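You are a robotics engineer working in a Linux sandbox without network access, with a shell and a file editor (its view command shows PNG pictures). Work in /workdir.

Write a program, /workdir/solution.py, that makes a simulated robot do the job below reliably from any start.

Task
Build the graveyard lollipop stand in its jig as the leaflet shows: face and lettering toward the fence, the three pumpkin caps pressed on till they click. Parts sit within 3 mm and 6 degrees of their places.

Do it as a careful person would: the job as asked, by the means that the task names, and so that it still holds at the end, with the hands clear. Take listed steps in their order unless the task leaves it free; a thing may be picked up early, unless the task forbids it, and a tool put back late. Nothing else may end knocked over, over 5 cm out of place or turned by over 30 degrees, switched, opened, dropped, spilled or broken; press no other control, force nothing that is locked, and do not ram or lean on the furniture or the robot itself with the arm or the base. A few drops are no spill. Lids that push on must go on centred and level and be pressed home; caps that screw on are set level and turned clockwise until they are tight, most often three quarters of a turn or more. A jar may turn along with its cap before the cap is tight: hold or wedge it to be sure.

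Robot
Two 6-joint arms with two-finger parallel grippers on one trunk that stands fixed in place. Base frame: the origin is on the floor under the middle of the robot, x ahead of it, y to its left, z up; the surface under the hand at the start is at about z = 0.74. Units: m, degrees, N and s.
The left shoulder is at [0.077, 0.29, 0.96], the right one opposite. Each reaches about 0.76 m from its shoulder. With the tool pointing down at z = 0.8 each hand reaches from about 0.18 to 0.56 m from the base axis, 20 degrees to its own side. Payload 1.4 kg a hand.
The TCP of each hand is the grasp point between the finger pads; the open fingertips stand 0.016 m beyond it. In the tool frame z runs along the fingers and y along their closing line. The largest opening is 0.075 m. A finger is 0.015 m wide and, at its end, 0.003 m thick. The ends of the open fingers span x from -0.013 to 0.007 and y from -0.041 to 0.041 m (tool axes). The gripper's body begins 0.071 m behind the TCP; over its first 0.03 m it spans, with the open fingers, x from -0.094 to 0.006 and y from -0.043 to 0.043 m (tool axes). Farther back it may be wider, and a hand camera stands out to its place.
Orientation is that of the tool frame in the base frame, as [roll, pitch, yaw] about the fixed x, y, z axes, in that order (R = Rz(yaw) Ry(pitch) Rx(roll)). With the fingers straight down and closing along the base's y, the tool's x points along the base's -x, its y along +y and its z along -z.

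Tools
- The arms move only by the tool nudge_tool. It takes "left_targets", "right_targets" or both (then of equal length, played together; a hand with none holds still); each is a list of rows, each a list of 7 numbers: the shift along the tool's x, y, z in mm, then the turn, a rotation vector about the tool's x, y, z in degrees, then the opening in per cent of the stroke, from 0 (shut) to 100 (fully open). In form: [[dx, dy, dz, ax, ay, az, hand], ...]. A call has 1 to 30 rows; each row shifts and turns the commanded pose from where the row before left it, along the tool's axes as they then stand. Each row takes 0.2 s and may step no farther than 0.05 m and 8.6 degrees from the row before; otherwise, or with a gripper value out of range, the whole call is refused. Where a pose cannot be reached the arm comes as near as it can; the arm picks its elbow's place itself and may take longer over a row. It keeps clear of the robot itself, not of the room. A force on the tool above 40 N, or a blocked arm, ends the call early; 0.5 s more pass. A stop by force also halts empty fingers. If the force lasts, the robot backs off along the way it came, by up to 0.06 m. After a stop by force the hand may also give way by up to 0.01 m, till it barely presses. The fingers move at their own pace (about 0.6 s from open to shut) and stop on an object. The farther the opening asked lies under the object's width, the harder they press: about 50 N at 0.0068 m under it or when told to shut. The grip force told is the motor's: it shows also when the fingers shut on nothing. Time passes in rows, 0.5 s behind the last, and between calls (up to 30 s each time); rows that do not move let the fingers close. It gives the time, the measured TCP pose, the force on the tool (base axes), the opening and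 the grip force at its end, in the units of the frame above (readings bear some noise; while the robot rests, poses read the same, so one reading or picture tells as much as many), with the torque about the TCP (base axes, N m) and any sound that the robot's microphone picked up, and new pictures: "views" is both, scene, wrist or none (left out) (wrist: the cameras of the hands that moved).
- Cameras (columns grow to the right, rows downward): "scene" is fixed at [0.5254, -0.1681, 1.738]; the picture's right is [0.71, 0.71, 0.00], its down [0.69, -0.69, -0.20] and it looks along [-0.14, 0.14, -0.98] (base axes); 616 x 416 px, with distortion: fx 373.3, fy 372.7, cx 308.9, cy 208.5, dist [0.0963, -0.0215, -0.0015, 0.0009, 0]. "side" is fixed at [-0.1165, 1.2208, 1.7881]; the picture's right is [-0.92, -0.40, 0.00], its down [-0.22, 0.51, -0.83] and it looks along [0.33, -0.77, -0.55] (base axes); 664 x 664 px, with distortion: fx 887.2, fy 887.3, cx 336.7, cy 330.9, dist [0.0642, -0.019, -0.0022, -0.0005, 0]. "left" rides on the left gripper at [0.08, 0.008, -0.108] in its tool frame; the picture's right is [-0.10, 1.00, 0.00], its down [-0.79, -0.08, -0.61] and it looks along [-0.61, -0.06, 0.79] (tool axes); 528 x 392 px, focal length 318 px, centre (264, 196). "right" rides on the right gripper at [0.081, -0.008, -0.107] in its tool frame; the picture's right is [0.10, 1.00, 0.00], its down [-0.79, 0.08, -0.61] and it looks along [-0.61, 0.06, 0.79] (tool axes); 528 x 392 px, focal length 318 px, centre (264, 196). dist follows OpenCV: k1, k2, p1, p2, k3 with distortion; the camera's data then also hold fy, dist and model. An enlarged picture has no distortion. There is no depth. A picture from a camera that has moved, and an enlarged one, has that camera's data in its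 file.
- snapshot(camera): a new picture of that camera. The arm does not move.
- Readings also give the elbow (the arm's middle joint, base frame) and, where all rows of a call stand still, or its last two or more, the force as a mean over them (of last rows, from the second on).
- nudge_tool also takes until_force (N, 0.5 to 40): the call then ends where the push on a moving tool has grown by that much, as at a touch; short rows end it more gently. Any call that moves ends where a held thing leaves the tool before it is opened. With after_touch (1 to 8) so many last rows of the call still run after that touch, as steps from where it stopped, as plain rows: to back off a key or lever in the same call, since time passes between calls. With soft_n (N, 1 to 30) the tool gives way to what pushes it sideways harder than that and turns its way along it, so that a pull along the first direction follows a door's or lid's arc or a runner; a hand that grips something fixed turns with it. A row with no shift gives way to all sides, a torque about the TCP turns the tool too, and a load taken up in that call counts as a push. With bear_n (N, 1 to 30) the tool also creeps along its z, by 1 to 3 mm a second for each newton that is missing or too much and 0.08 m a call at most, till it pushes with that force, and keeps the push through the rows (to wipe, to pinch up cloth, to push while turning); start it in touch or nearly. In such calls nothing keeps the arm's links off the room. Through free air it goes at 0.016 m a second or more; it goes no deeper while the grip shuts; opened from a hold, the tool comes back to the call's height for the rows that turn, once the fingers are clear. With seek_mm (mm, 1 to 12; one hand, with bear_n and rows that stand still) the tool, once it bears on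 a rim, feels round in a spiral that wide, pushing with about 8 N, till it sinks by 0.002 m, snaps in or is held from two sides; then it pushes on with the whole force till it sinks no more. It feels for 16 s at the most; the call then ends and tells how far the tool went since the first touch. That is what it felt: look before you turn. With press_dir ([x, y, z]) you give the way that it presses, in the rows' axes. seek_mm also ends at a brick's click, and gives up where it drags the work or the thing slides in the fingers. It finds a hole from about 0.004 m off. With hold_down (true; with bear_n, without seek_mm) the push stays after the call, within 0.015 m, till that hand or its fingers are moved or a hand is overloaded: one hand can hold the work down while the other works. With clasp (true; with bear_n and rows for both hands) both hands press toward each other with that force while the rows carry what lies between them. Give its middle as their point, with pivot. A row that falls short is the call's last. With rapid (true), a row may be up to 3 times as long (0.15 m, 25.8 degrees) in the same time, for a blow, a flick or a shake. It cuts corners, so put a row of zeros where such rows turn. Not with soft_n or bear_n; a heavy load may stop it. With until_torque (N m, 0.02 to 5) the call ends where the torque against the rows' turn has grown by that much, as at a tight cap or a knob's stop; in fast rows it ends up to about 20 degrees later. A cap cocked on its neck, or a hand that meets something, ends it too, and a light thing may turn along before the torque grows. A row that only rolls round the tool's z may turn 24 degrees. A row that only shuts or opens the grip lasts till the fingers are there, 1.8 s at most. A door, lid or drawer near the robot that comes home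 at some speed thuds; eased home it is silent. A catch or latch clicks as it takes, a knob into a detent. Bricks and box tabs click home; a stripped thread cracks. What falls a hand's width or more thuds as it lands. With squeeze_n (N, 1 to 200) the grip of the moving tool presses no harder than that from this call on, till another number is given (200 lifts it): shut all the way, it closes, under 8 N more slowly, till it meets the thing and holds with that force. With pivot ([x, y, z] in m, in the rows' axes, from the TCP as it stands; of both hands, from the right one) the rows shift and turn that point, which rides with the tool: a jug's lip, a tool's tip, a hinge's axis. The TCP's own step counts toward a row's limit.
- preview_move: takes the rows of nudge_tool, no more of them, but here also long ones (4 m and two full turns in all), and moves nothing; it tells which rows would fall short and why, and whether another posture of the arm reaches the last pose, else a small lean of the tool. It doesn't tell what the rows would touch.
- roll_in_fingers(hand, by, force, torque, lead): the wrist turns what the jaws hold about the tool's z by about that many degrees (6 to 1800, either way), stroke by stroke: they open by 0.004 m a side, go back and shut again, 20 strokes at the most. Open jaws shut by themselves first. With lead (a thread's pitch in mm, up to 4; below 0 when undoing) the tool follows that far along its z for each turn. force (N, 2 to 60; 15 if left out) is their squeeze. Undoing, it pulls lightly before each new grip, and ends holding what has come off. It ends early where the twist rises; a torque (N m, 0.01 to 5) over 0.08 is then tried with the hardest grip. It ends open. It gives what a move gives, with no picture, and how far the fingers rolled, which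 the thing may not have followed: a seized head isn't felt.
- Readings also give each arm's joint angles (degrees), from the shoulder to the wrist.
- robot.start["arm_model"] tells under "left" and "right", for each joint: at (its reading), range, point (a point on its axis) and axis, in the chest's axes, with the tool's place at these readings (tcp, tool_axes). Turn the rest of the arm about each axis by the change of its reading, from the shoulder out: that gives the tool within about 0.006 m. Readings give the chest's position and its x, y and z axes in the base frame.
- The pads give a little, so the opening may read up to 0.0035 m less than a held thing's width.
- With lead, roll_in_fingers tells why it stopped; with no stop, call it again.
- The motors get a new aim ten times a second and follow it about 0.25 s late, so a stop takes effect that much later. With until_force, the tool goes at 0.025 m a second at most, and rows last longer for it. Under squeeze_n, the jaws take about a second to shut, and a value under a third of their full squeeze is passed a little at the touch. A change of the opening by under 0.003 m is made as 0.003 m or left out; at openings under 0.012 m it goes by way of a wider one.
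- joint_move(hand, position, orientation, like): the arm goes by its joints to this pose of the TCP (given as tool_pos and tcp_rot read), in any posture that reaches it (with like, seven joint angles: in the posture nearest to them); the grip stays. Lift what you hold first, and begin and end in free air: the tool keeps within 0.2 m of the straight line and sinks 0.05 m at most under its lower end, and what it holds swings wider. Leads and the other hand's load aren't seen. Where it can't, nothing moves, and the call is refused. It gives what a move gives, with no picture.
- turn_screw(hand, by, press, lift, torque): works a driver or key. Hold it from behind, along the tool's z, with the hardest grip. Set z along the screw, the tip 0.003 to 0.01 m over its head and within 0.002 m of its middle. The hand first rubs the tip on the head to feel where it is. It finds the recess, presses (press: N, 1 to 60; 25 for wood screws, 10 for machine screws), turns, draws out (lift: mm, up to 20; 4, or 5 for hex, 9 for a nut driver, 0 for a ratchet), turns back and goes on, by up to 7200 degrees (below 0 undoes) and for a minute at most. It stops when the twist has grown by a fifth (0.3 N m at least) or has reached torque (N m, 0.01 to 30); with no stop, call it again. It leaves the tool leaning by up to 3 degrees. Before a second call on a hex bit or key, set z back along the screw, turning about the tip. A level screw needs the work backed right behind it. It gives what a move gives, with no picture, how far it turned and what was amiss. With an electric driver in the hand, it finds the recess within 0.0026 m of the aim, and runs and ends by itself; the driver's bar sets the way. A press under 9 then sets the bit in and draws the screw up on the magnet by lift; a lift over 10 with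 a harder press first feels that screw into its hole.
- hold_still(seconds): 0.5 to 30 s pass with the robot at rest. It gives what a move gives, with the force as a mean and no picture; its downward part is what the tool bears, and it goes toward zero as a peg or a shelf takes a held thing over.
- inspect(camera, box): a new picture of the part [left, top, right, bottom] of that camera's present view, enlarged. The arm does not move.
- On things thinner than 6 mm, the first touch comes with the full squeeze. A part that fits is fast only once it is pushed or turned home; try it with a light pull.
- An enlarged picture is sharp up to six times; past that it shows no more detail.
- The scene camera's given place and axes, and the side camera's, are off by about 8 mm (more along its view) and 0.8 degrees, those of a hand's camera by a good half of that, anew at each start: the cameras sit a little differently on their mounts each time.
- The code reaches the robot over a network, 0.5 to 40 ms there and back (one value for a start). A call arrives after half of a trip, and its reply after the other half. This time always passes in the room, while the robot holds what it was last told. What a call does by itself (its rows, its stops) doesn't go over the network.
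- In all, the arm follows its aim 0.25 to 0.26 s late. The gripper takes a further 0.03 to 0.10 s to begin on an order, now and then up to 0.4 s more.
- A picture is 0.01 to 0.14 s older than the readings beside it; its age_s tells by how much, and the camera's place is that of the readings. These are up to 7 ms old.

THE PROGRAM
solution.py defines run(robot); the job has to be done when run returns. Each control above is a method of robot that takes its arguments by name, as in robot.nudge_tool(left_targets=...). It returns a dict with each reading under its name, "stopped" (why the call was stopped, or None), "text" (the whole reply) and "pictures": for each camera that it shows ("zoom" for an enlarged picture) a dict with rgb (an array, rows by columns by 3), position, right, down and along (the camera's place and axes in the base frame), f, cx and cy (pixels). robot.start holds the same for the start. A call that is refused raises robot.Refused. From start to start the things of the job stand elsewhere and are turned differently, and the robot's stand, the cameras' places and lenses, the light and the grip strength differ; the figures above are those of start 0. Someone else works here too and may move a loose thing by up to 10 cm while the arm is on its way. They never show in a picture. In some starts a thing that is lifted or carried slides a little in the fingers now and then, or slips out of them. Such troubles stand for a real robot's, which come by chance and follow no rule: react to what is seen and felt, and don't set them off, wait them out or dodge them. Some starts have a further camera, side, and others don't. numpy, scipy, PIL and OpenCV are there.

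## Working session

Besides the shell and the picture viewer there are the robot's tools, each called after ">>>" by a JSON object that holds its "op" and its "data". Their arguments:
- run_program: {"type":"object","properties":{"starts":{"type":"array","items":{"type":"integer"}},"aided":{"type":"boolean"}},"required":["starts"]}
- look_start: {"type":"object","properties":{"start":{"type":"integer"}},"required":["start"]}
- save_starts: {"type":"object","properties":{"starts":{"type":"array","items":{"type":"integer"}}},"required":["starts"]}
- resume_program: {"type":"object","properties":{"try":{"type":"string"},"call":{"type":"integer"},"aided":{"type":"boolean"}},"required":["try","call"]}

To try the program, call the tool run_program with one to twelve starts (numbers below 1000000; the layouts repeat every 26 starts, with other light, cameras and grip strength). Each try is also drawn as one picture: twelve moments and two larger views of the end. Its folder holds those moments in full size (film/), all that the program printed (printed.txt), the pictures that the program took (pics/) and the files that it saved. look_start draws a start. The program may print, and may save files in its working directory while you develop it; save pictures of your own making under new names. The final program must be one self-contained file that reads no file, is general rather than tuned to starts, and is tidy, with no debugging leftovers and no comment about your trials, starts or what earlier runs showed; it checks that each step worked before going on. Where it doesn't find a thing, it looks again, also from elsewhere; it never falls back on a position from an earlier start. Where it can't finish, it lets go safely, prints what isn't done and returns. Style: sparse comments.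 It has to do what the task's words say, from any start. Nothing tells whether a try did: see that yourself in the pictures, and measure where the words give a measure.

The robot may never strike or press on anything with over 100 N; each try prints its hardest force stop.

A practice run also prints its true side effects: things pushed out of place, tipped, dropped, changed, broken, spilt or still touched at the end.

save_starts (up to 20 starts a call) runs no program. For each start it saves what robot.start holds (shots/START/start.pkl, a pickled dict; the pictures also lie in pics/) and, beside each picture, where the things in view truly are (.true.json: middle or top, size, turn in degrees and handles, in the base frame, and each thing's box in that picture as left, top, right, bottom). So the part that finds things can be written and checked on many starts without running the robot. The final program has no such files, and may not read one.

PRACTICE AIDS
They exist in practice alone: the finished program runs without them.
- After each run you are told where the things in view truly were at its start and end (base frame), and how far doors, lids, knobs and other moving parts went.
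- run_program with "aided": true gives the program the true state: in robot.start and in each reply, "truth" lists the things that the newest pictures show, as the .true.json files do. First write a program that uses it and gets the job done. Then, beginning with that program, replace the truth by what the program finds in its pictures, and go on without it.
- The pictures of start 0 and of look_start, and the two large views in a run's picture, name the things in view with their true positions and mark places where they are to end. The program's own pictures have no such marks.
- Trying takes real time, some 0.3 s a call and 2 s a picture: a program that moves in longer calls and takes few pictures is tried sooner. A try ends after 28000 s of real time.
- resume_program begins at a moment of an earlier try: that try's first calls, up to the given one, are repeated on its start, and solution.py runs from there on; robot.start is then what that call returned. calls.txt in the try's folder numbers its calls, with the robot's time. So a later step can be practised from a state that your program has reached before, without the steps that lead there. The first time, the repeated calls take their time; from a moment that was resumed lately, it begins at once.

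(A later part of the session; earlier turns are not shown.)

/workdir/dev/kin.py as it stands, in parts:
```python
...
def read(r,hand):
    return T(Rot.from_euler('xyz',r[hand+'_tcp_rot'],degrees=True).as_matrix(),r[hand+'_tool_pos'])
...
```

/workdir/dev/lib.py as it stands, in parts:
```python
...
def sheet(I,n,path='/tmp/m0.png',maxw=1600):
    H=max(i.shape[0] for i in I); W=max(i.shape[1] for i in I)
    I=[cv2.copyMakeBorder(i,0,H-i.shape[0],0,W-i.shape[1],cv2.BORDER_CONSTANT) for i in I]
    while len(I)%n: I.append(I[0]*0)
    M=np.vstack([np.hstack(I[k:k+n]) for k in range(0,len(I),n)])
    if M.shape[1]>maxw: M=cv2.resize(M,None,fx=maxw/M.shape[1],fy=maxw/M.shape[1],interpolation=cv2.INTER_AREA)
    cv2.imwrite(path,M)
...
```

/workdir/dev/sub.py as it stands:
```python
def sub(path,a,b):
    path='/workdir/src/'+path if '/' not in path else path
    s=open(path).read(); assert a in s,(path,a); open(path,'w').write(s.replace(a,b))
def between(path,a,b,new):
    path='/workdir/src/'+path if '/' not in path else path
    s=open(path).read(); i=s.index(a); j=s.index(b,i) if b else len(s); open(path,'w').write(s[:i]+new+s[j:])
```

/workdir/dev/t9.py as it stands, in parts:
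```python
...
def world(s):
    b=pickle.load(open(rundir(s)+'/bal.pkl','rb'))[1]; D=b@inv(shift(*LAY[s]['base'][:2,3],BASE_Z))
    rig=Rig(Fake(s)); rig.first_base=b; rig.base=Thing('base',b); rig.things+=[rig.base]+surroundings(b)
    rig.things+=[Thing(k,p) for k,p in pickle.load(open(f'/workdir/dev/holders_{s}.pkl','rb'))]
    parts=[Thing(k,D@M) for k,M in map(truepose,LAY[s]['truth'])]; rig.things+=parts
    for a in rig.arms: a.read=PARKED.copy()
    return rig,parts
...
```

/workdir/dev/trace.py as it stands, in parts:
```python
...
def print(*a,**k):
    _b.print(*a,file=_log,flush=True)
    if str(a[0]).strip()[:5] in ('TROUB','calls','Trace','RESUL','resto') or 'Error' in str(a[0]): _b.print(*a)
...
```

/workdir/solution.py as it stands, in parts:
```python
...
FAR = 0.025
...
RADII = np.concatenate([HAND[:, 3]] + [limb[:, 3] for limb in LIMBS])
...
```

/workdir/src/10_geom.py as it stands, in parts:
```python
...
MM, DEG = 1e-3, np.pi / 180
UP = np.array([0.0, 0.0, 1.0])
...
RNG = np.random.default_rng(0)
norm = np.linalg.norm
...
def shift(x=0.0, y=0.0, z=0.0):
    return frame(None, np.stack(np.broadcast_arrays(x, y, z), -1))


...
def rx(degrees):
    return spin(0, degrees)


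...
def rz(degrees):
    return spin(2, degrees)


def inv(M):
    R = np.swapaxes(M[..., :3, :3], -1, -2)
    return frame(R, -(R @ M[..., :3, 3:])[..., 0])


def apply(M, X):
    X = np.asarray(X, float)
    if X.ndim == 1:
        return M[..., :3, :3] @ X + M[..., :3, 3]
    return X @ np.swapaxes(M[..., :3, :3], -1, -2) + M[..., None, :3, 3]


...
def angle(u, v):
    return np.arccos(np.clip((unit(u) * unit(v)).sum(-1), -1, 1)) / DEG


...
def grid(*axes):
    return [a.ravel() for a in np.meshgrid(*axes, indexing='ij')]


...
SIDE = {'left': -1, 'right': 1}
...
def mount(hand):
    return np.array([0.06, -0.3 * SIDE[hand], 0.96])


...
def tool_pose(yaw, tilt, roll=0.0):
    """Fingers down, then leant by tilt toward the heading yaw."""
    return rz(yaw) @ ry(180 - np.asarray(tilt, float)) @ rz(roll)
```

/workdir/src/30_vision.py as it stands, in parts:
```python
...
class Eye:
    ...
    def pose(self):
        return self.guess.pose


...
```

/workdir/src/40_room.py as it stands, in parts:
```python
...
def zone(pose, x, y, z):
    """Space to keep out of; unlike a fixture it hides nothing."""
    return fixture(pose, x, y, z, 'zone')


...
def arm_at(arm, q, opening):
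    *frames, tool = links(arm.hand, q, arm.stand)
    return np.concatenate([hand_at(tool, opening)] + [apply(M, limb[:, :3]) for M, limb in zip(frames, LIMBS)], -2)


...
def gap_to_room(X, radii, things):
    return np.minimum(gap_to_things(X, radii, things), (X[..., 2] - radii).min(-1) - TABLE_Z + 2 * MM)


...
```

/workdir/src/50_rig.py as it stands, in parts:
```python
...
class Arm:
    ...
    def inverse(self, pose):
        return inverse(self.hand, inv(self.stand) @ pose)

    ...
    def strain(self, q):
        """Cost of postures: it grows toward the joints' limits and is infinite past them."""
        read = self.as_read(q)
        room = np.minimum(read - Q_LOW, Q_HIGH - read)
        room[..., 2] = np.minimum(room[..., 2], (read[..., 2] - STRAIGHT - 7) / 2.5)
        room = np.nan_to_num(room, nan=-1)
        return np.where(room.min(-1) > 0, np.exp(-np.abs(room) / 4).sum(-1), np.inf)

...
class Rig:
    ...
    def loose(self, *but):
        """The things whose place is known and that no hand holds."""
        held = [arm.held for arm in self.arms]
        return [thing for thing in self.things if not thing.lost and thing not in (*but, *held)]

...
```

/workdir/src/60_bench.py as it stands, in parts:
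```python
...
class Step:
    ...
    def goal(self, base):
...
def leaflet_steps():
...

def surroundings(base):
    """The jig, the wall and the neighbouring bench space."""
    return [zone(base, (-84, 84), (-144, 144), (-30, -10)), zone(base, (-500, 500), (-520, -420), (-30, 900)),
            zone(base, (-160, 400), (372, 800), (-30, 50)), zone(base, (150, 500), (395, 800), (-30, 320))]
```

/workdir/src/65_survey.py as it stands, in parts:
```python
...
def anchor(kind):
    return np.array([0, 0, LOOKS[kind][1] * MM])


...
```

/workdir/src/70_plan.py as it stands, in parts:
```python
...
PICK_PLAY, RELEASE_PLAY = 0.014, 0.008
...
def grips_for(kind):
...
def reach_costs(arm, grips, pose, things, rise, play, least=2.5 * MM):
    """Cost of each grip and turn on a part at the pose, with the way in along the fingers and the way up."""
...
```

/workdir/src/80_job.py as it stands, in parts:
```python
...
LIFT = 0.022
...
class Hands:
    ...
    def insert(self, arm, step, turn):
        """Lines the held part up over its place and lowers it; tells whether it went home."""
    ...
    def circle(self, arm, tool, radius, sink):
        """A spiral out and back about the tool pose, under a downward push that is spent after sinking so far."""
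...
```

```bash
cd /workdir && cat src/80_job.py src/90_run.py dev/t9.py dev/lib.py dev/sv.py dev/e10.py dev/e9.py
```

```text
# ---------------------------------------------------------------- handling

SQUEEZE = 40
LIFT = 0.022
HOVER = 0.004


class Hands:
    """Looking at parts, and taking, passing and inserting them."""

    def __init__(self, rig):
        self.rig = rig

    # Seeing

    def views_of(self, arm, X, most=4.0):
        """The hand camera's picture, and an enlarged one of the points X."""
        view = self.rig.look(arm)
        close = self.rig.enlarge(arm.hand, view, X, most)
        return [view, close] if close else [view]

    def base_views(self, arm, X):
        """Views whose camera pose is corrected by what they show of the base."""
        rig, views = self.rig, self.views_of(arm, X)
        sight(views[0].eye, rig.base.shape, rig.base.pose, views, rig.blockers(rig.base))
        return views

    def surround(self, part, pad=0.012):
        return apply(part.pose, box_points(part.shape.low - pad, part.shape.high + pad))

    def vantage(self, arm, X, distances, unlike=(), but=(), elevation=45, keep_off=()):
        """A posture whose camera sees the points X well, from another side than the directions unlike."""
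        rig, other, middle = self.rig, self.rig.other(arm), X.mean(0)
        q = rig.vantages(arm, middle, distances, 2500, (-25, 75))
        lenses = (arm.forward(q) @ arm.lens)[:, :3, 3]
        rays = unit(lenses - middle)
        cost = (arm.strain(q) + ((angle(rays, UP) - 90 + elevation) / 30) ** 2 + 5 * norm(lenses - middle, axis=1)
                + 0.7 * norm((q - arm.q) * LEVER, axis=1))
        for ray in unlike:
            cost += 3 * (rays @ unit(ray)) ** 4
        order = np.argsort(cost)[:400]
        order = order[rig.clearance(arm, q[order], WIDE, apart=0.015) > 0.015]
        for posture in keep_off:
            order = order[gap_to_spheres(*arm.spheres(q[order], WIDE), *other.spheres(posture)) > 0.02]
        order = order[:120]
        if not len(order):
            raise Trouble('no place to look from')
        spheres = arm_at(other, keep_off[0] if len(keep_off) else other.q, other.width)
        blockers = [(thing.shape, thing.pose) for thing in rig.things if thing not in but]
        for k in order:
            cost[k] += 6 * (shaded(lenses[k], X, spheres, RADII) | hidden(lenses[k], X, blockers)).mean()
        return q[order[cost[order].argmin()]]

    def fit(self, part, guess, views, least=0.5):
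        """Sets the part's pose from the views if they show it."""
        fit = Fit(part.shape, guess, views, self.rig.blockers(part))
        if fit.support < least or fit.points < 25:
            return None
        part.pose = fit.pose
        for arm in self.rig.arms:
            if arm.held is part:
                arm.grip = inv(arm.pose) @ part.pose
        return fit

    def resting(self, part, mm, turn):
        middle = frame(None, apply(part.pose, part.shape.middle))
        return Guess(part.pose, (mm, mm, 2.0), (2, 2, turn), middle)

    def seated(self, part):
        return Guess(part.pose, (1, 1, 1), (2, 3, 1.5), part.pose)

    def find_held(self, arm, views):
        """Measures how the part sits in the fingers, where it may have slid."""
        self.check_hold(arm)
        part, pose, best = arm.held, arm.held.pose, None
        for mm, degrees in ((1.5, 2.5), (5, 8), (10, 20)):
            guess = Guess(pose, (mm, 1.5, mm), (2 + degrees / 5, degrees, 2 + degrees / 5), arm.pose)
            fit = Fit(part.shape, guess, views, self.rig.blockers(part))
            if fit.points >= 25 and fit.support > (best.support + 0.04 if best else 0.45):
                best = fit
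            if best and best.support > 0.75:
                break
        if not best:
            raise Trouble(f'the {part.kind} is not to be made out in the hand')
        part.pose, arm.grip = best.pose, inv(arm.pose) @ best.pose

    def check_hold(self, arm):
        if arm.width < min(0.4 * arm.span, arm.span - 0.0035):
            part, arm.held = arm.held, None
            part.lost = True
            raise Trouble(f'the {part.kind} has slipped out')

    # Taking

    def pick(self, arm, part, grip, width, lift):
        rig = self.rig
        rig.set_opening(arm, WIDE)
        skin = apply(part.pose, SKINS[part.kind][::4])
        standoff = part.pose @ grip @ shift(z=-APPROACH)
        rig.move(arm, self.vantage(arm, skin, (0.2, 0.3), [(standoff @ arm.lens)[:3, 3] - skin.mean(0)], [part]))
        views = self.views_of(arm, self.surround(part))
        self.expect(part, self.resting(part, 6, 4), views)
        views += self.stand_off(arm, part, grip, width)
        self.expect(part, self.resting(part, 2.5, 2), views)
        self.take(arm, part, grip, width)
        rig.line(arm, shift(z=lift) @ arm.pose, 0.005)
        self.check_hold(arm)

    def expect(self, part, guess, views):
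        if not self.fit(part, guess, views):
            part.lost = True
            raise Trouble(f'the {part.kind} is not where it was')

    def stand_off(self, arm, part, grip, width):
        """Brings the hand before its grip and returns its views, which set the frame for closing in."""
        rig = self.rig
        q = arm.inverse(part.pose @ grip @ shift(z=-APPROACH))
        if not np.isfinite(q).all():
            raise Trouble(f'the {part.kind} is out of reach')
        roomy = rig.clearance(arm, q[None], WIDE, apart=0 if rig.other(arm).held else -1)[0] > 0.008
        rig.set_opening(arm, WIDE if roomy else width + PICK_PLAY)
        rig.move(arm, q)
        views = self.views_of(arm, self.surround(part, 0.006))
        views[0].eye.guess = Guess(views[0].eye.pose)
        return views

    def take(self, arm, part, grip, width):
        rig, tool = self.rig, part.pose @ grip
        rig.set_opening(arm, width + PICK_PLAY)
        rig.settle(arm, tool @ shift(z=-APPROACH), 3 * MM, 1)
        rig.settle(arm, tool @ shift(z=-0.02), 1.2 * MM, 2)
        rig.settle(arm, tool, 1.0 * MM, 2, fade=1.2)
        off = twist(inv(tool) @ arm.pose) * (1, 0, 1, 0, 1, 0)
        rig.set_opening(arm, 0, squeeze_n=SQUEEZE)
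        rig.wait()
        if not width - 0.0045 < arm.width < width + 0.003:
            self.let_go(arm, width + PICK_PLAY)
            raise Trouble(f'no proper hold of the {part.kind}')
        giver = rig.other(arm)
        arm.grip, arm.span = inv(grip @ motion(off)), width
        if giver.held is part:
            self.let_go(giver, giver.span + RELEASE_PLAY)
        arm.held, part.pose = part, arm.pose @ arm.grip

    def let_go(self, arm, opening):
        """Takes the load off the fingers, opens them and draws back along them."""
        rig = self.rig
        rig.line(arm, arm.pose)
        tool, arm.held = arm.pose, None
        rig.set_opening(arm, opening + 0.002)
        rig.settle(arm, tool, 1.5 * MM, 1, fade=1.0)
        rig.line(arm, tool @ shift(z=-APPROACH), 0.006)

    def hand_over(self, giver, grip, width, pose):
        rig, taker, part = self.rig, self.rig.other(giver), giver.held
        rig.move(giver, giver.inverse(pose))
        skin = apply(part.pose, SKINS[part.kind][::4])
        own = self.views_of(giver, self.surround(part))
        rig.set_opening(taker, WIDE)
        rig.move(taker, self.vantage(taker, skin, (0.18, 0.26), [own[0].eye.pose[:3, 3] - skin.mean(0)], [part], 35))
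        views = own + self.views_of(taker, self.surround(part))
        before = giver.grip
        self.find_held(giver, views)
        if hands_gap(inv(giver.grip), giver.span, grip, width) < 0 or norm(twist(inv(before) @ giver.grip)[3:]) > 8 * DEG:
            return giver
        self.find_held(giver, views + self.stand_off(taker, part, grip, width))
        self.take(taker, part, grip, width)
        return taker

    # Inserting

    def mouth(self, step, goal):
        """Points round the spot where the part enters."""
        shape = SHAPES[step.kind]
        half = np.array([0.008, 0.112 if step.kind == 'rail' else min(shape.high[1], 0.016)])
        z = step.rise + shape.low[2]
        return apply(goal, box_points((*-half, z + 0.001), (*half, z + 0.02)))

    def stereo(self, step, X):
        """Both hands' views of the points X, tied to the base and to the parts that the step builds on."""
        views = [view for arm in self.rig.arms for view in self.base_views(arm, X)]
        for under in step.on:
            fit = self.fit(under.part, self.seated(under.part), views)
            if fit and len(step.on) == 1:
                for eye, pose in fit.eyes.items():
                    eye.guess = Guess(pose, 0.3, 0.03)
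        return views

    def insert(self, arm, step, turn):
        """Lines the held part up over its place and lowers it; tells whether it went home."""
        rig, watcher, part = self.rig, self.rig.other(arm), arm.held

        def goal():
            return step.goal(rig.base.pose) @ turn

        def tool(height):
            return goal() @ shift(z=height) @ inv(arm.grip)

        if not np.isfinite(arm.inverse(tool(step.rise + 0.016))).all():
            raise Trouble(f'the place of the {part.kind} is out of reach')
        rig.move(arm, arm.inverse(tool(step.rise + 0.016)))
        X = self.mouth(step, goal())
        keep_off = arm.inverse(np.array([tool(step.rise + HOVER), tool(step.rise / 2), tool(0), tool(0) @ shift(z=-APPROACH)]))
        skin = SKINS[part.kind]
        foot = apply(goal() @ shift(z=step.rise + HOVER), skin[skin[:, 2] < part.shape.low[2] + 0.016][::3])
        unlike = (arm.pose @ arm.lens)[:3, 3] - X.mean(0)
        rig.set_opening(watcher, WIDE)
        rig.move(watcher, self.vantage(watcher, np.vstack([X, foot]), (0.18, 0.32), [unlike], [part], 40, keep_off))
        tip = np.array([0, 0, part.shape.low[2]])
        for radius in (1.5, 2.5, 3.5, 4.5):
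            for look in range(5):
                before = arm.grip
                self.find_held(arm, self.stereo(step, X))
                slid = norm(twist(before @ inv(arm.grip))[:3]) > 0.002
                if slid and np.isinf(held_costs(arm, goal(), rig.loose(), step.rise + HOVER)[0]):
                    return False
                off = apply(inv(goal()) @ part.pose, tip) - tip
                self.trace('hover', off, part.pose, goal())
                if norm(off[:2]) < 1.4 * MM and off[2] < step.rise + 2 * HOVER:
                    break
                rig.settle(arm, tool(step.rise + HOVER), 0.4 * MM)
            if self.lower(arm, step, goal(), radius * MM):
                return True
            rig.line(arm, tool(step.rise + HOVER), 0.004)
            rig.settle(arm, tool(step.rise + HOVER))
        raise Trouble(f'the {part.kind} does not go in')

    def trace(self, *what):
        pass

    def lower(self, arm, step, goal, radius):
        """Lowers the held part along the goal's axis, circling where it catches."""
        rig, part = self.rig, arm.held

        def height():
            return (inv(goal) @ part.pose)[2, 3]

        def tool(level):
            return goal @ shift(z=level) @ inv(arm.grip)

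        catches = 0
        rig.clicked = False
        while catches < 3:
            before = height()
            level = max(before - 0.009, -0.005)
            rig.line(arm, tool(level), 0.0015, fade=0.4)
            self.trace('lower', level, part.pose, goal)
            if height() < (0.005 if step.kind == 'cap' else 0.0015):
                break
            if height() > before - 0.002:
                caught = height()
                self.circle(arm, tool(caught), radius, 0.007 + 0.003 * catches)
                self.trace('circle', caught, part.pose, goal)
                catches += 1 if height() < caught - 0.002 else 2
        if step.kind == 'cap' and height() < step.rise - 0.002:
            return self.press_home(arm)
        if height() > 0.004:
            return False
        self.push(arm, 4)
        self.trace('pushed', 0, part.pose, goal)
        return height() < 0.0025

    def circle(self, arm, tool, radius, sink):
        """A spiral out and back about the tool pose, under a downward push that is spent after sinking so far."""
        t = np.linspace(0, 1, 56)
        r, a = radius * np.interp(t, (0, 0.8, 1), (0.2, 1, 0)), t * 14 * np.pi
        path = arm.inverse(shift(r * np.cos(a), r * np.sin(a)) @ tool)
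        if np.isnan(path).any():
            raise Trouble('out of reach')
        lean = arm.lean(-UP, apply(arm.held.pose, (0, 0, arm.held.shape.low[2])))
        lean *= sink / (arm.pose[2, 3] - arm.forward(arm.q + lean)[2, 3])
        self.rig.follow(arm, path + lean * np.interp(t, (0, 0.05, 0.9, 1), (0.3, 1, 1, 0.3))[:, None], 1.0, 0.4)

    def push(self, arm, force, point=None):
        """Pushes straight down and eases off again."""
        q = arm.q
        lean = arm.lean(-force * UP, arm.held.pose[:3, 3] if point is None else point)
        rows = int(force / 3) + 2
        self.rig.follow(arm, q + lean * np.linspace(0, 1, rows + 1)[1:, None], 0.7, 0.4)
        self.trace('push', force, arm.pose, arm.pose)
        self.rig.follow(arm, np.linspace(arm.commanded, q, rows // 2 + 2)[1:], 0.7, 0.8)

    def press_home(self, arm):
        for force in (10, 18, 25, 31):
            if not self.rig.clicked:
                self.push(arm, force)
        return self.rig.clicked


# --------------------------------------------------------------------- job

class Job(Hands):
    def __init__(self, rig):
        super().__init__(rig)
        self.steps = leaflet_steps()

    def spare(self, kind):
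        used = [step.part for step in self.steps]
        return [thing for thing in self.rig.things if thing.kind == kind and thing not in used]

    def planner(self, step, part):
        return Planner(self.rig, part, step.goal(self.rig.base.pose), step.rise + 2 * HOVER)

    def fetch(self, step):
        """Picks the step's part, or the handiest of its kind."""
        plans = [(self.planner(step, part).pick(LIFT), part) for part in ([step.part] if step.part else self.spare(step.kind))]
        plans = [(*plan, part) for plan, part in plans if plan]
        if not plans:
            raise Trouble(f'no way to take a {step.kind}')
        _, arm, grip, width, step.part = min(plans, key=lambda plan: plan[0])
        self.pick(arm, step.part, grip, width, LIFT)
        return arm

    def place(self, arm, step):
        """Puts the held part in, passing it between the hands as far as needed."""
        for _ in range(8):
            planner = self.planner(step, step.part)
            cost, turn = planner.direct(arm)
            way = planner.onward(arm, inv(arm.grip), arm.span, cost)
            if way:
                arm = self.hand_over(arm, *way[1:])
            elif not np.isfinite(cost):
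                break
            elif self.insert(arm, step, turn):
                self.let_go(arm, arm.span + RELEASE_PLAY)
                return
        raise Trouble(f'no way to place the {step.kind}')

    def offset(self, step):
        """How far the part's middle is from its place, and by how many degrees it is turned."""
        part, place = step.part, self.rig.base.pose @ step.at
        turned = norm(twist(inv(place @ rz(PINCHES[step.kind][1])) @ part.pose)[:, 3:], axis=1).min() / DEG
        if len(PINCHES[step.kind][1]) > 2:
            turned = angle(part.pose[:3, 2], UP)
        return norm(apply(part.pose, part.shape.middle) - apply(place, part.shape.middle)), turned

    def check(self, step):
        part = step.part
        views = self.stereo(step, self.surround(part, 0.006))
        self.expect(part, self.seated(part), views)
        return self.offset(step)


exec(open('/workdir/dev/sv.py').read())
def world(s):
    b=pickle.load(open(rundir(s)+'/bal.pkl','rb'))[1]; D=b@inv(shift(*LAY[s]['base'][:2,3],BASE_Z))
    rig=Rig(Fake(s)); rig.first_base=b; rig.base=Thing('base',b); rig.things+=[rig.base]+surroundings(b)
    rig.things+=[Thing(k,p) for k,p in pickle.load(open(f'/workdir/dev/holders_{s}.pkl','rb'))]
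    parts=[Thing(k,D@M) for k,M in map(truepose,LAY[s]['truth'])]; rig.things+=parts
    for a in rig.arms: a.read=PARKED.copy()
    return rig,parts
if __name__=='__main__':
  for s in map(int,sys.argv[1:]):
    t0=time.time(); rig,parts=world(s); steps=leaflet_steps(); out=[]
    for st in steps:
        spare=[p for p in parts if p.kind==st.kind and p not in [x.part for x in steps]]
        plans=[(Planner(rig,p,st.goal(rig.base.pose),st.rise+2*HOVER),p) for p in spare]; plans=[(pl.pick(LIFT),p,pl) for pl,p in plans]
        good=[x for x in plans if x[0]]
        if good:
            (c,arm,g,w),p,pl=min(good,key=lambda x:x[0][0]); out.append(f'{st.kind[:3]} {arm.hand[0]}{c:.1f}')
        else:
            _,p,pl=plans[0]; pk=min(reach_costs(a,pl.grips,p.pose,pl.things,LIFT,PICK_PLAY).min() for a in rig.arms)
            out.append(f'**{st.kind} pick {pk:.1f} place {min(v.min() for v in pl.placing.values()):.1f}**')
        st.part=p; p.pose=st.goal(rig.base.pose)
    print(s,' '.join(out),round(time.time()-t0),flush=True)
import glob as _g, pickle, json, sys, time
from scipy.optimize import least_squares
for _f in sorted(_g.glob('/workdir/src/[0-9]*.py')): exec(compile(open(_f).read(),_f,'exec'))
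def campose(p): return frame(Rotation.from_matrix(np.array([p['right'],p['down'],p['along']]).T).as_matrix(),p['position'])
def loadpic(path):
    p=json.load(open(path+'.json')); p['rgb']=cv2.imread(path+'.png')[:,:,::-1].copy(); return p
def draw(view,items,blockers=(),sc=1):
    im=np.ascontiguousarray((255*(view.raw[:,:,::-1]/255)**0.7).astype(np.uint8))
    if sc!=1: im=cv2.resize(im,None,fx=sc,fy=sc,interpolation=cv2.INTER_CUBIC)
    for shape,pose in items:
        o=Outline(shape,pose,view,[b for b in blockers if b[1] is not pose],200)
        for uv,k in zip(o.uv,o.kind): cv2.circle(im,(int((uv[0]*sc-.5)*16),int((uv[1]*sc-.5)*16)),10,[(255,255,0),(255,0,255),(0,255,255)][k],-1,cv2.LINE_AA,4)
    return im
def sheet(I,n,path='/tmp/m0.png',maxw=1600):
    H=max(i.shape[0] for i in I); W=max(i.shape[1] for i in I)
    I=[cv2.copyMakeBorder(i,0,H-i.shape[0],0,W-i.shape[1],cv2.BORDER_CONSTANT) for i in I]
    while len(I)%n: I.append(I[0]*0)
    M=np.vstack([np.hstack(I[k:k+n]) for k in range(0,len(I),n)])
    if M.shape[1]>maxw: M=cv2.resize(M,None,fx=maxw/M.shape[1],fy=maxw/M.shape[1],interpolation=cv2.INTER_AREA)
    cv2.imwrite(path,M)
np.set_printoptions(precision=3,suppress=True,linewidth=200)
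def rect(view,F,ax,rng,sc=5,lev=0,step=10,gamma=0.55):
    (a0,a1),(b0,b1)=rng; sa,sb=np.sign(a1-a0),np.sign(b1-b0)
    a,b=np.meshgrid(np.arange(a0,a1,sa/sc),np.arange(b0,b1,sb/sc))
    X=np.full(a.shape+(3,),lev,float); X[...,ax[0]]=a; X[...,ax[1]]=b
    U=(view.project(apply(F,X.reshape(-1,3)*MM)).reshape(a.shape+(2,))-0.5).astype(np.float32)
    im=cv2.remap(view.raw[:,:,::-1].copy(),U[...,0],U[...,1],cv2.INTER_CUBIC)
    im=(255*(im/255)**gamma).astype(np.uint8); o=im.copy()
    for x in range(-400,400,step):
        if min(a0,a1)<=x<=max(a0,a1):
            u=int(round(abs(x-a0)*sc)); cv2.line(o,(u,0),(u,2000),(255,255,0),1); cv2.putText(im,str(x),(u+1,10),0,0.35,(255,255,255),1)
        if min(b0,b1)<=x<=max(b0,b1):
            v=int(round(abs(x-b0)*sc)); cv2.line(o,(0,v),(2000,v),(255,255,0),1); cv2.putText(im,str(x),(0,v-1),0,0.35,(255,255,255),1)
    return cv2.addWeighted(im,0.78,o,0.22,0)
KIND={'pegged tree half':'pegged','forked tree half':'forked','round gravestone':'round','cross gravestone':'cross','pointed gravestone':'pointed','plywood ghost':'ghost','fence post':'post','fence rail':'rail','pumpkin cap':'cap','yellow ball lollipop':'yellow','purple ball lollipop':'purple','red ball lollipop':'red'}
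def truepose(t):
    k=KIND[t['name']]; R=rz(t['yaw']+90) if t['tilt']==0 else rz(t['yaw'])@rx(t['tilt'])
    return k,frame(None,t['centre'])@R@frame(None,-SHAPES[k].middle)
class Fake:
    class Refused(Exception): pass
    def __init__(s,start=0):
        S=pickle.load(open(f'/workdir/shots/{start}/start.pkl','rb')); s.S=S; s.n=0; s.rows=0
        s.M={h:frame(Rotation.from_euler('xyz',S[h+'_tcp_rot'],degrees=True).as_matrix(),S[h+'_tool_pos']) for h in SIDE}; s.w={h:0.075 for h in SIDE}; s.block={h:0 for h in SIDE}
        s.start=s.reply()
    def reply(s):
        r=dict(stopped=None,text='',clock=s.rows*0.2+s.n*0.5,pictures={})
        for h,M in s.M.items():
            r.update({h+'_tool_pos':M[:3,3].copy(),h+'_tcp_rot':Rotation.from_matrix(M[:3,:3]).as_euler('xyz',degrees=True),h+'_joint angles':np.insert(inverse(h,M),2,0),h+'_grip_width':max(s.w[h],s.block[h]),h+'_ft_force':np.zeros(3)})
        return r
    def nudge_tool(s,**k):
        s.n+=1
        for h in SIDE:
            rows=k.get(h+'_targets',[]); assert len(rows)<=30
            for row in rows:
                row=np.array(row); assert np.isfinite(row).all() and norm(row[:3])<=50 and norm(row[3:6])<=8.6 and 0<=row[6]<=100,row
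                s.M[h]=s.M[h]@motion(row[:6]*np.repeat([MM,DEG],3)); s.w[h]=row[6]*0.00075; s.rows+=1
        return s.reply()
    def snapshot(s,camera):
        r=s.reply(); r['pictures']=s.S['pictures']; return r
def furnish(rig,base,truth):
    rig.first_base=base; rig.base=Thing('base',base); rig.things+=[rig.base]+surroundings(base)
    parts=[Thing(*truepose(t)) for t in truth]; rig.things+=parts; P={p.kind:p for p in parts}
    rig.things.append(fixture(P['pegged'].pose,(-172,104),(-72,72),(-20,0)))
    caps=[p for p in parts if p.kind=='cap']; rig.things.append(fixture(caps[1].pose,(-92,92),(-132,20),(-20,0)))
    for y in (-75,75): rig.things.append(fixture(P['rail'].pose,(-19,19),(y-5,y+5),(-12,0)))
    return parts
exec(open('/workdir/dev/lib.py').read())
LAY=pickle.load(open('/workdir/dev/layouts.pkl','rb')); SV=[0,1,2,3,4,5,6,7,8,10,11,13,14]
def rundir(s): return _g.glob(f'/workdir/runs/02[23]_start{s}')[0]
def scene(s):
    pic,m,bal,fb,arms=pickle.load(open(rundir(s)+'/scene.pkl','rb')); base=pickle.load(open(rundir(s)+'/bal.pkl','rb'))[1]
    bl=[]
    for h,q,w in arms:
        a=Arm(h); a.read=q; a.width=w; bl+=a.blockers()
    eye=Eye(Guess(camera_pose(pic),8,0.8),bal,bl); eye.guess=Guess(base@inv(fb)@camera_pose(pic),(3,3,8),0.6)
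    wide,v=View(pic,eye),View(m,eye); f=sight(eye,SHAPES['base'],base,[v])
    D=base@inv(shift(*LAY[s]['base'][:2,3],BASE_Z)); truth=[Thing(k,D@M) for k,M in map(truepose,LAY[s]['truth'])]
    return wide,v,base,truth,f
def surveyed(s,show=False):
    w,v,b,T,f=scene(s); rig=Rig(Fake(s)); rig.first_base=b; rig.base=Thing('base',b); rig.things+=[rig.base]+surroundings(b)
    parts=[Thing(st.kind) for st in leaflet_steps()]
    S=Survey(rig,parts,v.eye.pose,v.eye.balance); sc={}; S.trace=lambda p,x:sc.__setitem__(p,x.merit if x else 0)
    S.update(v,parts); return rig,S,parts,T,v,sc
def run(robot):
    rig = Rig(robot)
    slab = zone(np.eye(4), (170, 1000), (-700, 700), (700, 890))
    rig.things.append(slab)
    for arm in rig.arms: rig.park(arm)
    pic = straightened(robot.snapshot(camera='scene')['pictures']['scene'])
    rig.first_base, bal = find_base(pic)
    rig.base = Thing('base', rig.first_base); rig.things.append(rig.base)
    wide=View(pic,Eye(Guess(camera_pose(pic)),bal,rig.hands()))
    x,y,z=grid(np.linspace(BENCH_LOW[0],BENCH_HIGH[0],30),np.linspace(BENCH_LOW[1],BENCH_HIGH[1],30),[-0.028])
    v=mosaic(robot,wide,apply(rig.first_base,np.c_[x,y,z]))
    _pk.dump((pic,v.picture,bal,rig.first_base,[(a.hand,a.q,a.width) for a in rig.arms]),open('scene.pkl','wb'))
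    rig.things.append(zone(rig.first_base, (130, 500), (-400, 700), (0, 400)))
    rig.things.append(zone(rig.first_base, (-500, 500), (-500, -400), (0, 900)))
    rig.things.remove(slab); rig.things.append(zone(rig.first_base, (-330, 500), (-500, 700), (-30, 45))); rig.things.append(zone(rig.first_base, (-250, 150), (-500, -140), (-30, 130)))
    for arm in rig.arms:
        calibrate(rig, arm); rig.park(arm)
    print('fit',[round(float(norm(w@twist(b@rig.camera_on_base(rig.z,a,r)))),1) for a,r,b,w in rig.sightings])
    _pk.dump((rig.z,rig.first_base,[(a.hand,r,b,w) for a,r,b,w in rig.sightings]),open('cal.pkl','wb'))
    _pk.dump(([a.balance for a in rig.arms],rig.base.pose),open('bal.pkl','wb'))
def run(robot):
    rig,parts=aided_rig(robot,0,'012_start0'); job=Job(rig)
    for a in rig.arms: rig.park(a)
    for k in range(16):
        step=job.steps[k]; print('STEP',k,step.kind); checkpoint(job,k)
        try:
            arm=job.fetch(step); job.place(arm,step); print('  RESULT',np.array(job.check(step))*(1000,1),mmdeg(inv(rig.base.pose@step.at)@step.part.pose))
        except Trouble as t:
            print('TROUBLE',t)
            if any(a.held for a in rig.arms): return
```

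```bash
cd /workdir && cat > dev/t13.py <<'EOF'
exec(open('/workdir/dev/t9.py').read().split("if __name__")[0])
I=[]
for s in SV:
    rig,parts=world(s); im=np.full((460,400,3),255,np.uint8); b=rig.base.pose
    def px(X): return np.stack([200-(X[...,1]-b[1,3])*1000*.46, 440-(X[...,0]-0.1)*1000*.55],-1)
    def px(X): return np.stack([200-(X[...,1]-b[1,3])*480, 440-(X[...,0]-0.05)*480],-1)
    for t in rig.things[2:]:
        if t.kind=='zone': continue
        col={'yellow':(0,200,220),'purple':(200,0,200),'red':(0,0,255),'post':(0,0,0),'cap':(0,128,255),'base':(0,160,0)}.get(t.kind,(130,130,130))
        for c in t.shape.corners:
            h=cv2.convexHull(px(apply(t.pose,c)).astype(np.int32)); cv2.polylines(im,[h],True,col,1)
    for h in SIDE:
        u=px(mount(h)).astype(int); cv2.circle(im,tuple(map(int,u)),4,(255,0,0),-1); cv2.circle(im,tuple(map(int,u)),int(.70*480),(255,200,200),1)
    cv2.putText(im,f'{s} {b[:2,3].round(2)}',(5,20),0,.6,(0,0,0),1); I.append(im[:450])
    print(s,[(p.kind[:3],*(apply(inv(b)@p.pose,anchor(p.kind))[:2]*1000).round().astype(int).tolist()) for p in parts if p.kind in ('yellow','purple','red','post')])
sheet(I,5,maxw=2000)
EOF
python3 dev/t13.py
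```

```text
0 [('pos', 149, 92), ('pos', -302, 83), ('pos', 99, 146), ('yel', -314, 289), ('pur', 137, -38), ('red', -178, 148)]
1 [('pos', -232, 13), ('pos', 102, 67), ('pos', 123, -22), ('yel', 74, 245), ('pur', -216, 314), ('red', -127, 142)]
2 [('pos', 87, 249), ('pos', 176, 328), ('pos', 130, 314), ('yel', 110, 130), ('pur', -268, 259), ('red', -184, -97)]
3 [('pos', -288, 333), ('pos', 182, 176), ('pos', 161, 279), ('yel', -187, 13), ('pur', -281, -83), ('red', -151, -5)]
4 [('pos', -182, -29), ('pos', -233, 29), ('pos', 134, 98), ('yel', -234, 119), ('pur', 184, 242), ('red', -194, 153)]
5 [('pos', -191, 163), ('pos', 78, 267), ('pos', -117, 153), ('yel', -248, 112), ('pur', 171, 264), ('red', -192, -76)]
6 [('pos', 51, 284), ('pos', -186, 64), ('pos', 139, 120), ('yel', 122, 176), ('pur', -185, -24), ('red', -218, 115)]
7 [('pos', 48, 265), ('pos', -193, 208), ('pos', 137, 122), ('yel', 104, 197), ('pur', 74, 255), ('red', -196, 94)]
8 [('pos', -278, 3), ('pos', -229, 79), ('pos', -141, 115), ('yel', -245, 204), ('pur', 128, 70), ('red', 109, 198)]
10 [('pos', 38, 161), ('pos', -121, 148), ('pos', 127, 70), ('yel', -276, 128), ('pur', -180, 183), ('red', -156, -61)]
11 [('pos', 130, 162), ('pos', -186, 106), ('pos', 107, 229), ('yel', -329, 223), ('pur', -119, 158), ('red', 127, 107)]
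13 [('pos', -170, 115), ('pos', -161, 243), ('pos', 127, 280), ('yel', -273, 164), ('pur', 146, 9), ('red', -255, 12)]
14 [('pos', -131, 261), ('pos', -183, 70), ('pos', -139, 148), ('yel', -205, 266), ('pur', -200, 143), ('red', -217, 21)]
```

View /tmp/m0.png

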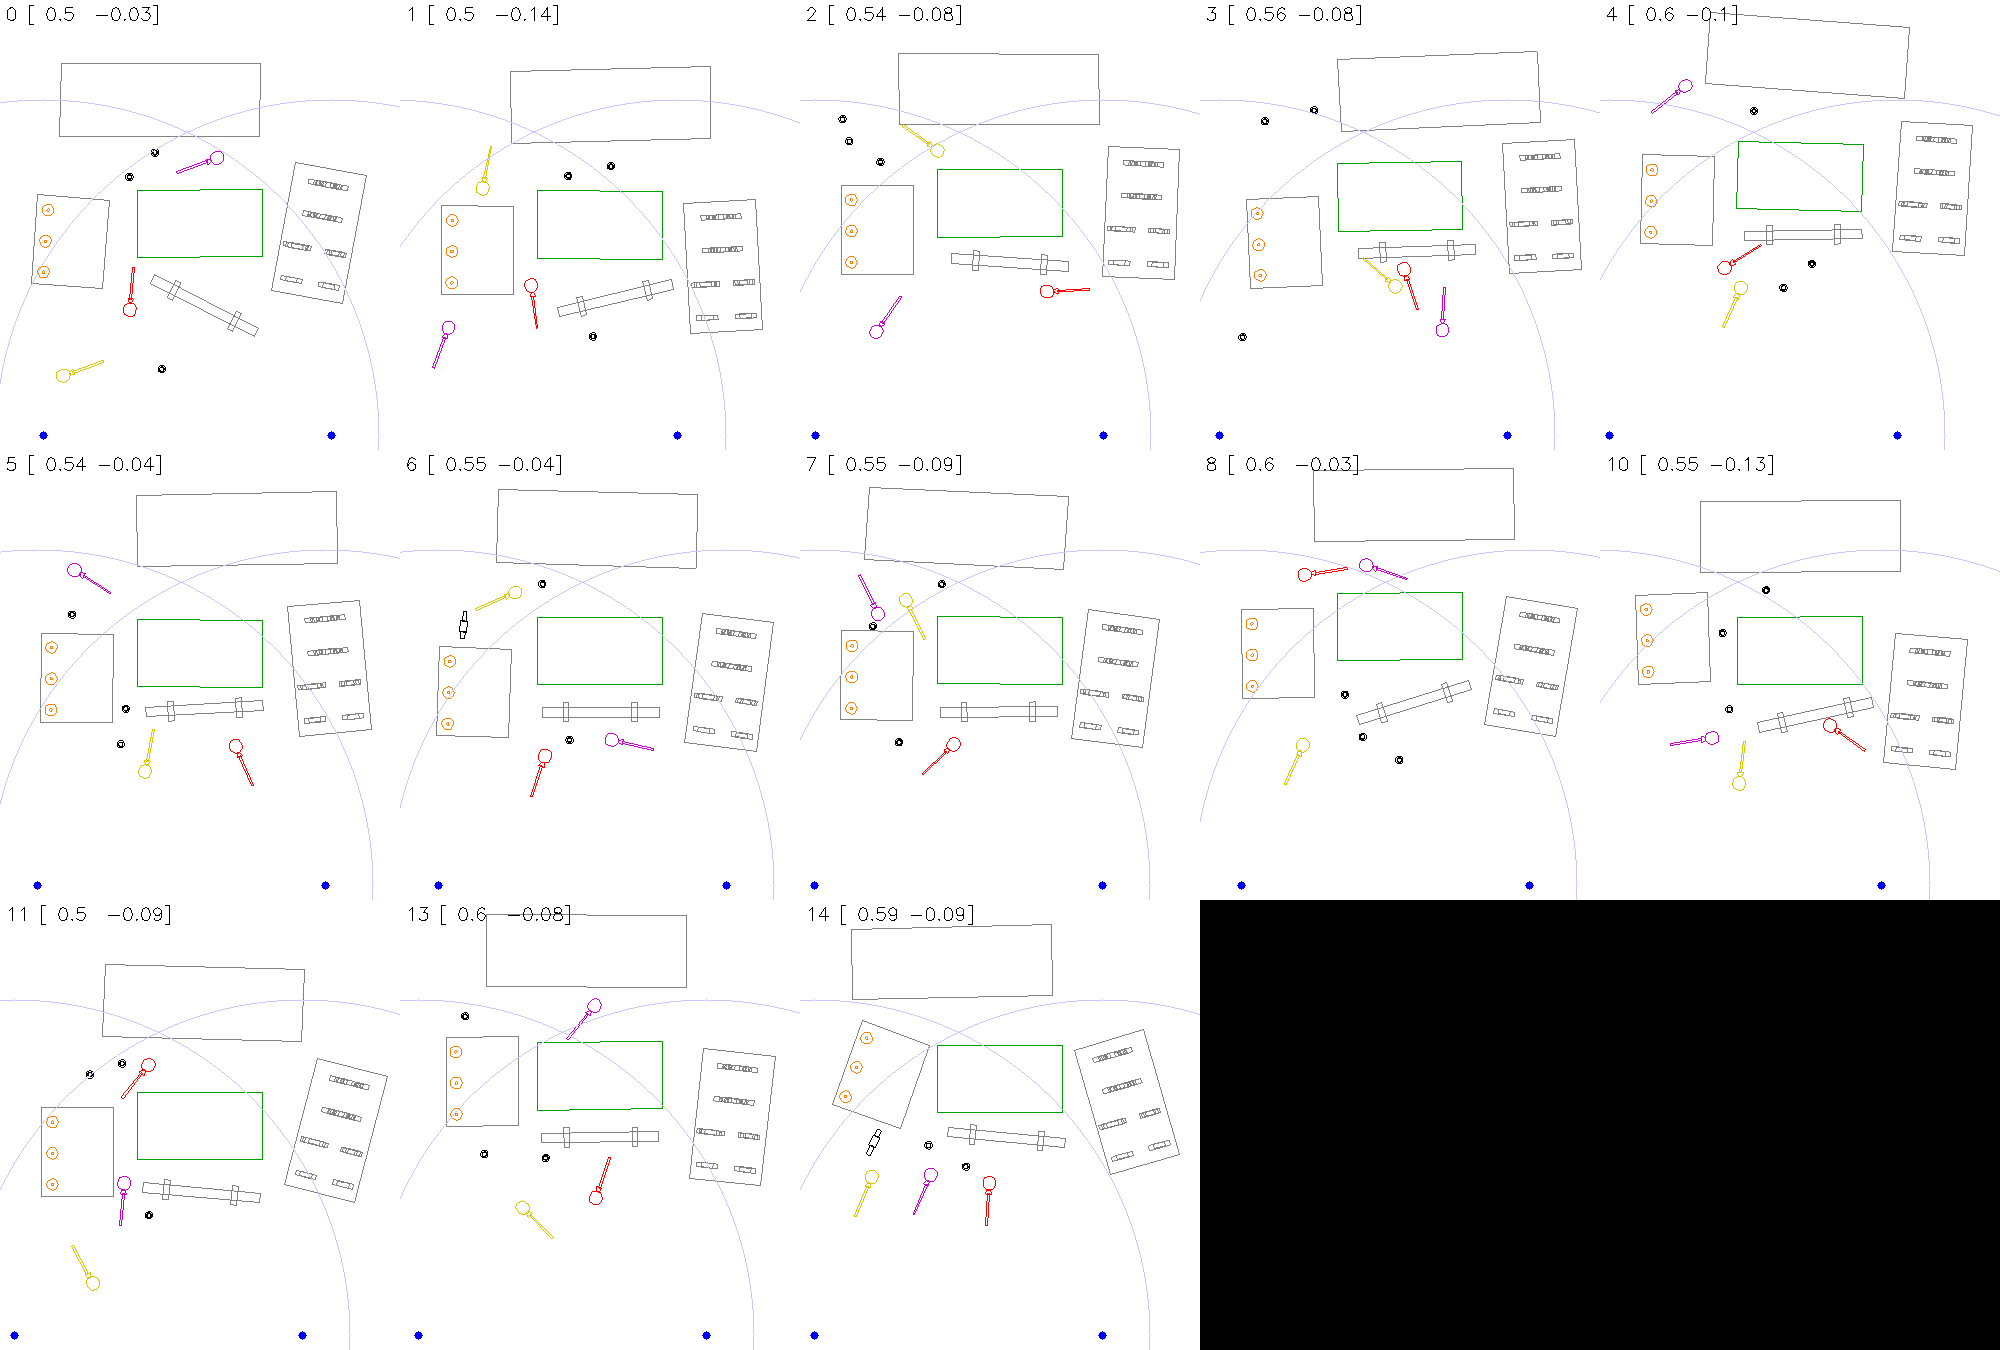

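```bash
cd /workdir && python3 - <<'EOF'
import sys; sys.path.insert(0,'dev')
from sub import *
between('src/60_bench.py','def surroundings','\x00' ,'') if False else None
s=open('src/60_bench.py').read()
s=s.replace("""    return [zone(base, (-84, 84), (-144, 144), (-30, -10)), zone(base, (-500, 500), (-520, -420), (-30, 900)),
""","""    return [zone(base, (-84, 84), (-104, 104), (-30, -10)), zone(base, (-50, 50), (-144, 144), (-30, -10)),
            zone(base, (-500, 500), (-520, -420), (-30, 900)),
""")
open('src/60_bench.py','w').write(s)
EOF
cat > dev/t14.py <<'EOF'
exec(open('/workdir/dev/t9.py').read().split("if __name__")[0])
for s in [0,1,3,5,10,8,4,13]:
    rig,parts=world(s); steps=leaflet_steps()
    for st in steps[:5]:
        st.part=[p for p in parts if p.kind==st.kind][0]; st.part.pose=st.goal(rig.base.pose)
    gh=[p for p in parts if p.kind=='ghost'][0]; goal=steps[5].goal(rig.base.pose); things=rig.loose(gh); out=[]
    for skew in (0,5,10,15,20):
        best=(-99,)
        for arm in rig.arms:
            flip,about,depth,z,sk=grid((0,180),np.arange(0,360,5),(2.,7.,11.),(62,68,72),(-skew,skew))
            P=shift(z=z*MM)@rz(90)@rx(about)@rz(flip-90)@rx(sk)@shift(z=-depth*MM)
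            T=goal@P; ok=np.isfinite(arm.strain(arm.inverse(T)))&np.isfinite(arm.strain(arm.inverse(shift(z=.023)@T)))
            idx=np.flatnonzero(ok); g=np.full(len(idx),FAR)
            for up,back,pl in ((0,0,.008),(0,.015,.008),(0,.03,.008),(0,.045,.008),(.012,0,0),(.023,0,0)):
                q=arm.inverse(shift(z=up)@T[idx]@shift(z=-back)); q=np.nan_to_num(q)
                g=np.minimum(g,gap_to_room(arm_at(arm,q,np.full(len(idx),.036+pl)),RADII,things))
            if len(idx) and g.max()>best[0]:
                k=idx[g.argmax()]; best=(round(g.max()*1000,1),arm.hand[0],int(angle(T[k,:3,2],-UP)),int(depth[k]),int(z[k]))
        out.append(best)
    print(s,rig.base.pose[:2,3].round(2),out)
EOF
python3 dev/t14.py
```

```text
0 [ 0.5  -0.03] [(np.float64(0.6), 'l', 54, 11, 72), (np.float64(4.5), 'l', 35, 11, 72), (np.float64(10.6), 'l', 31, 11, 72), (np.float64(10.0), 'l', 42, 11, 72), (np.float64(7.4), 'l', 48, 11, 72)]
1 [ 0.5  -0.14] [(np.float64(13.3), 'r', 9, 11, 72), (np.float64(2.7), 'l', 55, 11, 72), (np.float64(5.1), 'l', 50, 11, 72), (np.float64(8.4), 'l', 46, 11, 72), (np.float64(7.4), 'l', 48, 11, 72)]
3 [ 0.56 -0.08] [(np.float64(1.3), 'r', 29, 11, 72), (np.float64(2.7), 'l', 55, 11, 72), (np.float64(5.1), 'l', 50, 11, 72), (np.float64(8.4), 'l', 46, 11, 72), (np.float64(7.4), 'l', 48, 11, 72)]
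5 [ 0.54 -0.04] [(np.float64(0.6), 'l', 54, 11, 72), (np.float64(4.0), 'l', 50, 11, 72), (np.float64(8.2), 'l', 41, 11, 72), (np.float64(10.0), 'l', 42, 11, 72), (np.float64(7.4), 'l', 48, 11, 72)]
10 [ 0.55 -0.13] [(np.float64(3.0), 'r', 25, 11, 72), (np.float64(6.8), 'r', 25, 11, 72), (np.float64(3.4), 'l', 60, 11, 72), (np.float64(6.2), 'l', 56, 11, 72), (np.float64(7.3), 'l', 57, 11, 72)]
8 [ 0.6  -0.03] [(np.float64(0.6), 'r', 54, 11, 72), (np.float64(2.7), 'l', 55, 11, 72), (np.float64(5.1), 'l', 50, 11, 72), (np.float64(7.1), 'l', 51, 11, 72), (np.float64(7.4), 'l', 48, 11, 72)]
4 [ 0.6 -0.1] [(np.float64(0.6), 'r', 54, 11, 72), (np.float64(4.0), 'r', 50, 11, 72), (np.float64(2.7), 'l', 70, 11, 68), (np.float64(5.9), 'l', 61, 11, 72), (np.float64(7.2), 'l', 61, 11, 72)]
13 [ 0.6  -0.08] [(np.float64(0.6), 'r', 54, 11, 72), (np.float64(4.0), 'r', 50, 11, 72), (np.float64(3.4), 'l', 60, 11, 72), (np.float64(5.9), 'l', 61, 11, 72), (np.float64(7.3), 'l', 57, 11, 72)]
```

```bash
cd /workdir && cat > dev/t15.py <<'EOF'
exec(open('/workdir/dev/t9.py').read().split("if __name__")[0])
for s in SV:
    rig,parts=world(s)
    for p in parts:
        if p.kind not in ('post','yellow','purple','red'): continue
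        at=apply(inv(rig.base.pose)@p.pose,anchor(p.kind))
        if at[0]<0.03: continue
        things=rig.loose(p); pl=grips_for(p.kind)
        c=min(reach_costs(a,pl,p.pose,things,LIFT,PICK_PLAY).min() for a in rig.arms)
        r=min(norm((apply(p.pose,anchor(p.kind))-mount(a.hand))[:2]) for a in rig.arms)
        out=f'{s} {p.kind} r {r:.3f} regular {c:.1f}'
        if c>2.5:
            pts=[(90,26),(8,4),(15,4),(30,4),(50,4)] if p.kind!='post' else [(11,15),(18,15),(30,8),(37,8)]
            for z,w in pts:
                res=[]
                for arm in rig.arms:
                    n=40000; X=apply(p.pose,(0,0,z*MM)); b=X-mount(arm.hand); b=np.arctan2(b[1],b[0])/DEG
                    T=tool_pose(b+RNG.uniform(-50,50,n),RNG.uniform(20,80,n),RNG.uniform(-118,118,n)); T[:,:3,3]=X
                    dx=RNG.uniform(-3,3,n); d=RNG.uniform(5,13.5,n); T=T@shift(dx*MM,0,-d*MM)
                    sk=np.abs(90-angle(T[:,:3,1],p.pose[:3,2])); inc=np.abs(90-angle(T[:,:3,1],UP))
                    q=arm.inverse(T); idx=np.flatnonzero(np.isfinite(arm.strain(q))&(sk<(90 if z==90 else 55)))
                    g=gap_to_room(arm_at(arm,q[idx],(w+10+14*np.sin(sk[idx]*DEG)*(z!=90))*MM),RADII,things)
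                    res+=[(sk[k],inc[k],d[k],angle(T[k,:3,2],-UP),q[k,5],gg*1000) for k,gg in zip(idx,g) if gg>0.002]
                if res:
                    res=np.array(res); k=res[:,1 if z==90 else 0].argmin(); out+=f'\n     z{z} n={len(res)} skew,incl,depth,tilt,j6,gap {res[k].round()}'
        print(out,flush=True)
EOF
python3 dev/t15.py
```

```text
0 post r 0.633 regular 0.0
0 post r 0.567 regular 0.0
0 purple r 0.625 regular inf
     z90 n=1715 skew,incl,depth,tilt,j6,gap [ 52.   0.  10.  40. -33.   7.]
     z30 n=14 skew,incl,depth,tilt,j6,gap [  1.   2.  13.  47. -36.   2.]
     z50 n=234 skew,incl,depth,tilt,j6,gap [  0.   8.  13.  40. -38.   5.]
1 post r 0.586 regular 0.0
1 post r 0.577 regular 0.0
1 yellow r 0.549 regular 0.5
2 post r 0.585 regular 0.0
2 post r 0.661 regular 0.2
2 post r 0.616 regular 0.0
2 yellow r 0.645 regular inf
     z90 n=712 skew,incl,depth,tilt,j6,gap [70.  0.  8. 43.  5.  6.]
     z30 n=2 skew,incl,depth,tilt,j6,gap [41.  7. 13. 42. 30.  2.]
     z50 n=26 skew,incl,depth,tilt,j6,gap [ 0. 29. 13. 35. 80.  2.]
3 post r 0.705 regular 0.1
3 post r 0.661 regular 0.0
4 post r 0.738 regular inf
     z11 n=6 skew,incl,depth,tilt,j6,gap [ 37.  37.  11.  61. -53.   3.]
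     z18 n=215 skew,incl,depth,tilt,j6,gap [ 34.  34.  12.  64. -51.   9.]
     z30 n=1125 skew,incl,depth,tilt,j6,gap [ 26.  26.  12.  66. -41.   2.]
     z37 n=1584 skew,incl,depth,tilt,j6,gap [ 23.  23.   5.  69. -37.   3.]
4 purple r 0.745 regular inf
5 post r 0.568 regular 0.0
5 purple r 0.661 regular inf
     z90 n=265 skew,incl,depth,tilt,j6,gap [50.  0.  9. 46. 12.  3.]
     z30 n=5 skew,incl,depth,tilt,j6,gap [36.  1. 12. 39. 30.  2.]
     z50 n=74 skew,incl,depth,tilt,j6,gap [   0.   24.   12.   24. -113.    2.]
6 post r 0.542 regular 2.0
6 post r 0.663 regular 0.0
6 yellow r 0.631 regular 1.5
7 post r 0.553 regular 0.0
7 post r 0.681 regular 0.1
7 yellow r 0.624 regular 2.2
7 purple r 0.580 regular 1.5
8 purple r 0.715 regular inf
8 red r 0.660 regular inf
     z90 n=439 skew,incl,depth,tilt,j6,gap [83.  0. 12. 42. 19.  8.]
     z50 n=5 skew,incl,depth,tilt,j6,gap [  1.  34.  13.  34. 104.   2.]
10 post r 0.590 regular 0.0
10 post r 0.660 regular 0.1
11 post r 0.609 regular 0.0
11 post r 0.565 regular 0.0
11 red r 0.629 regular 0.2
13 post r 0.672 regular 0.2
13 purple r 0.725 regular inf
     z50 n=2 skew,incl,depth,tilt,j6,gap [ 7. 34. 10. 48. 58.  2.]
```

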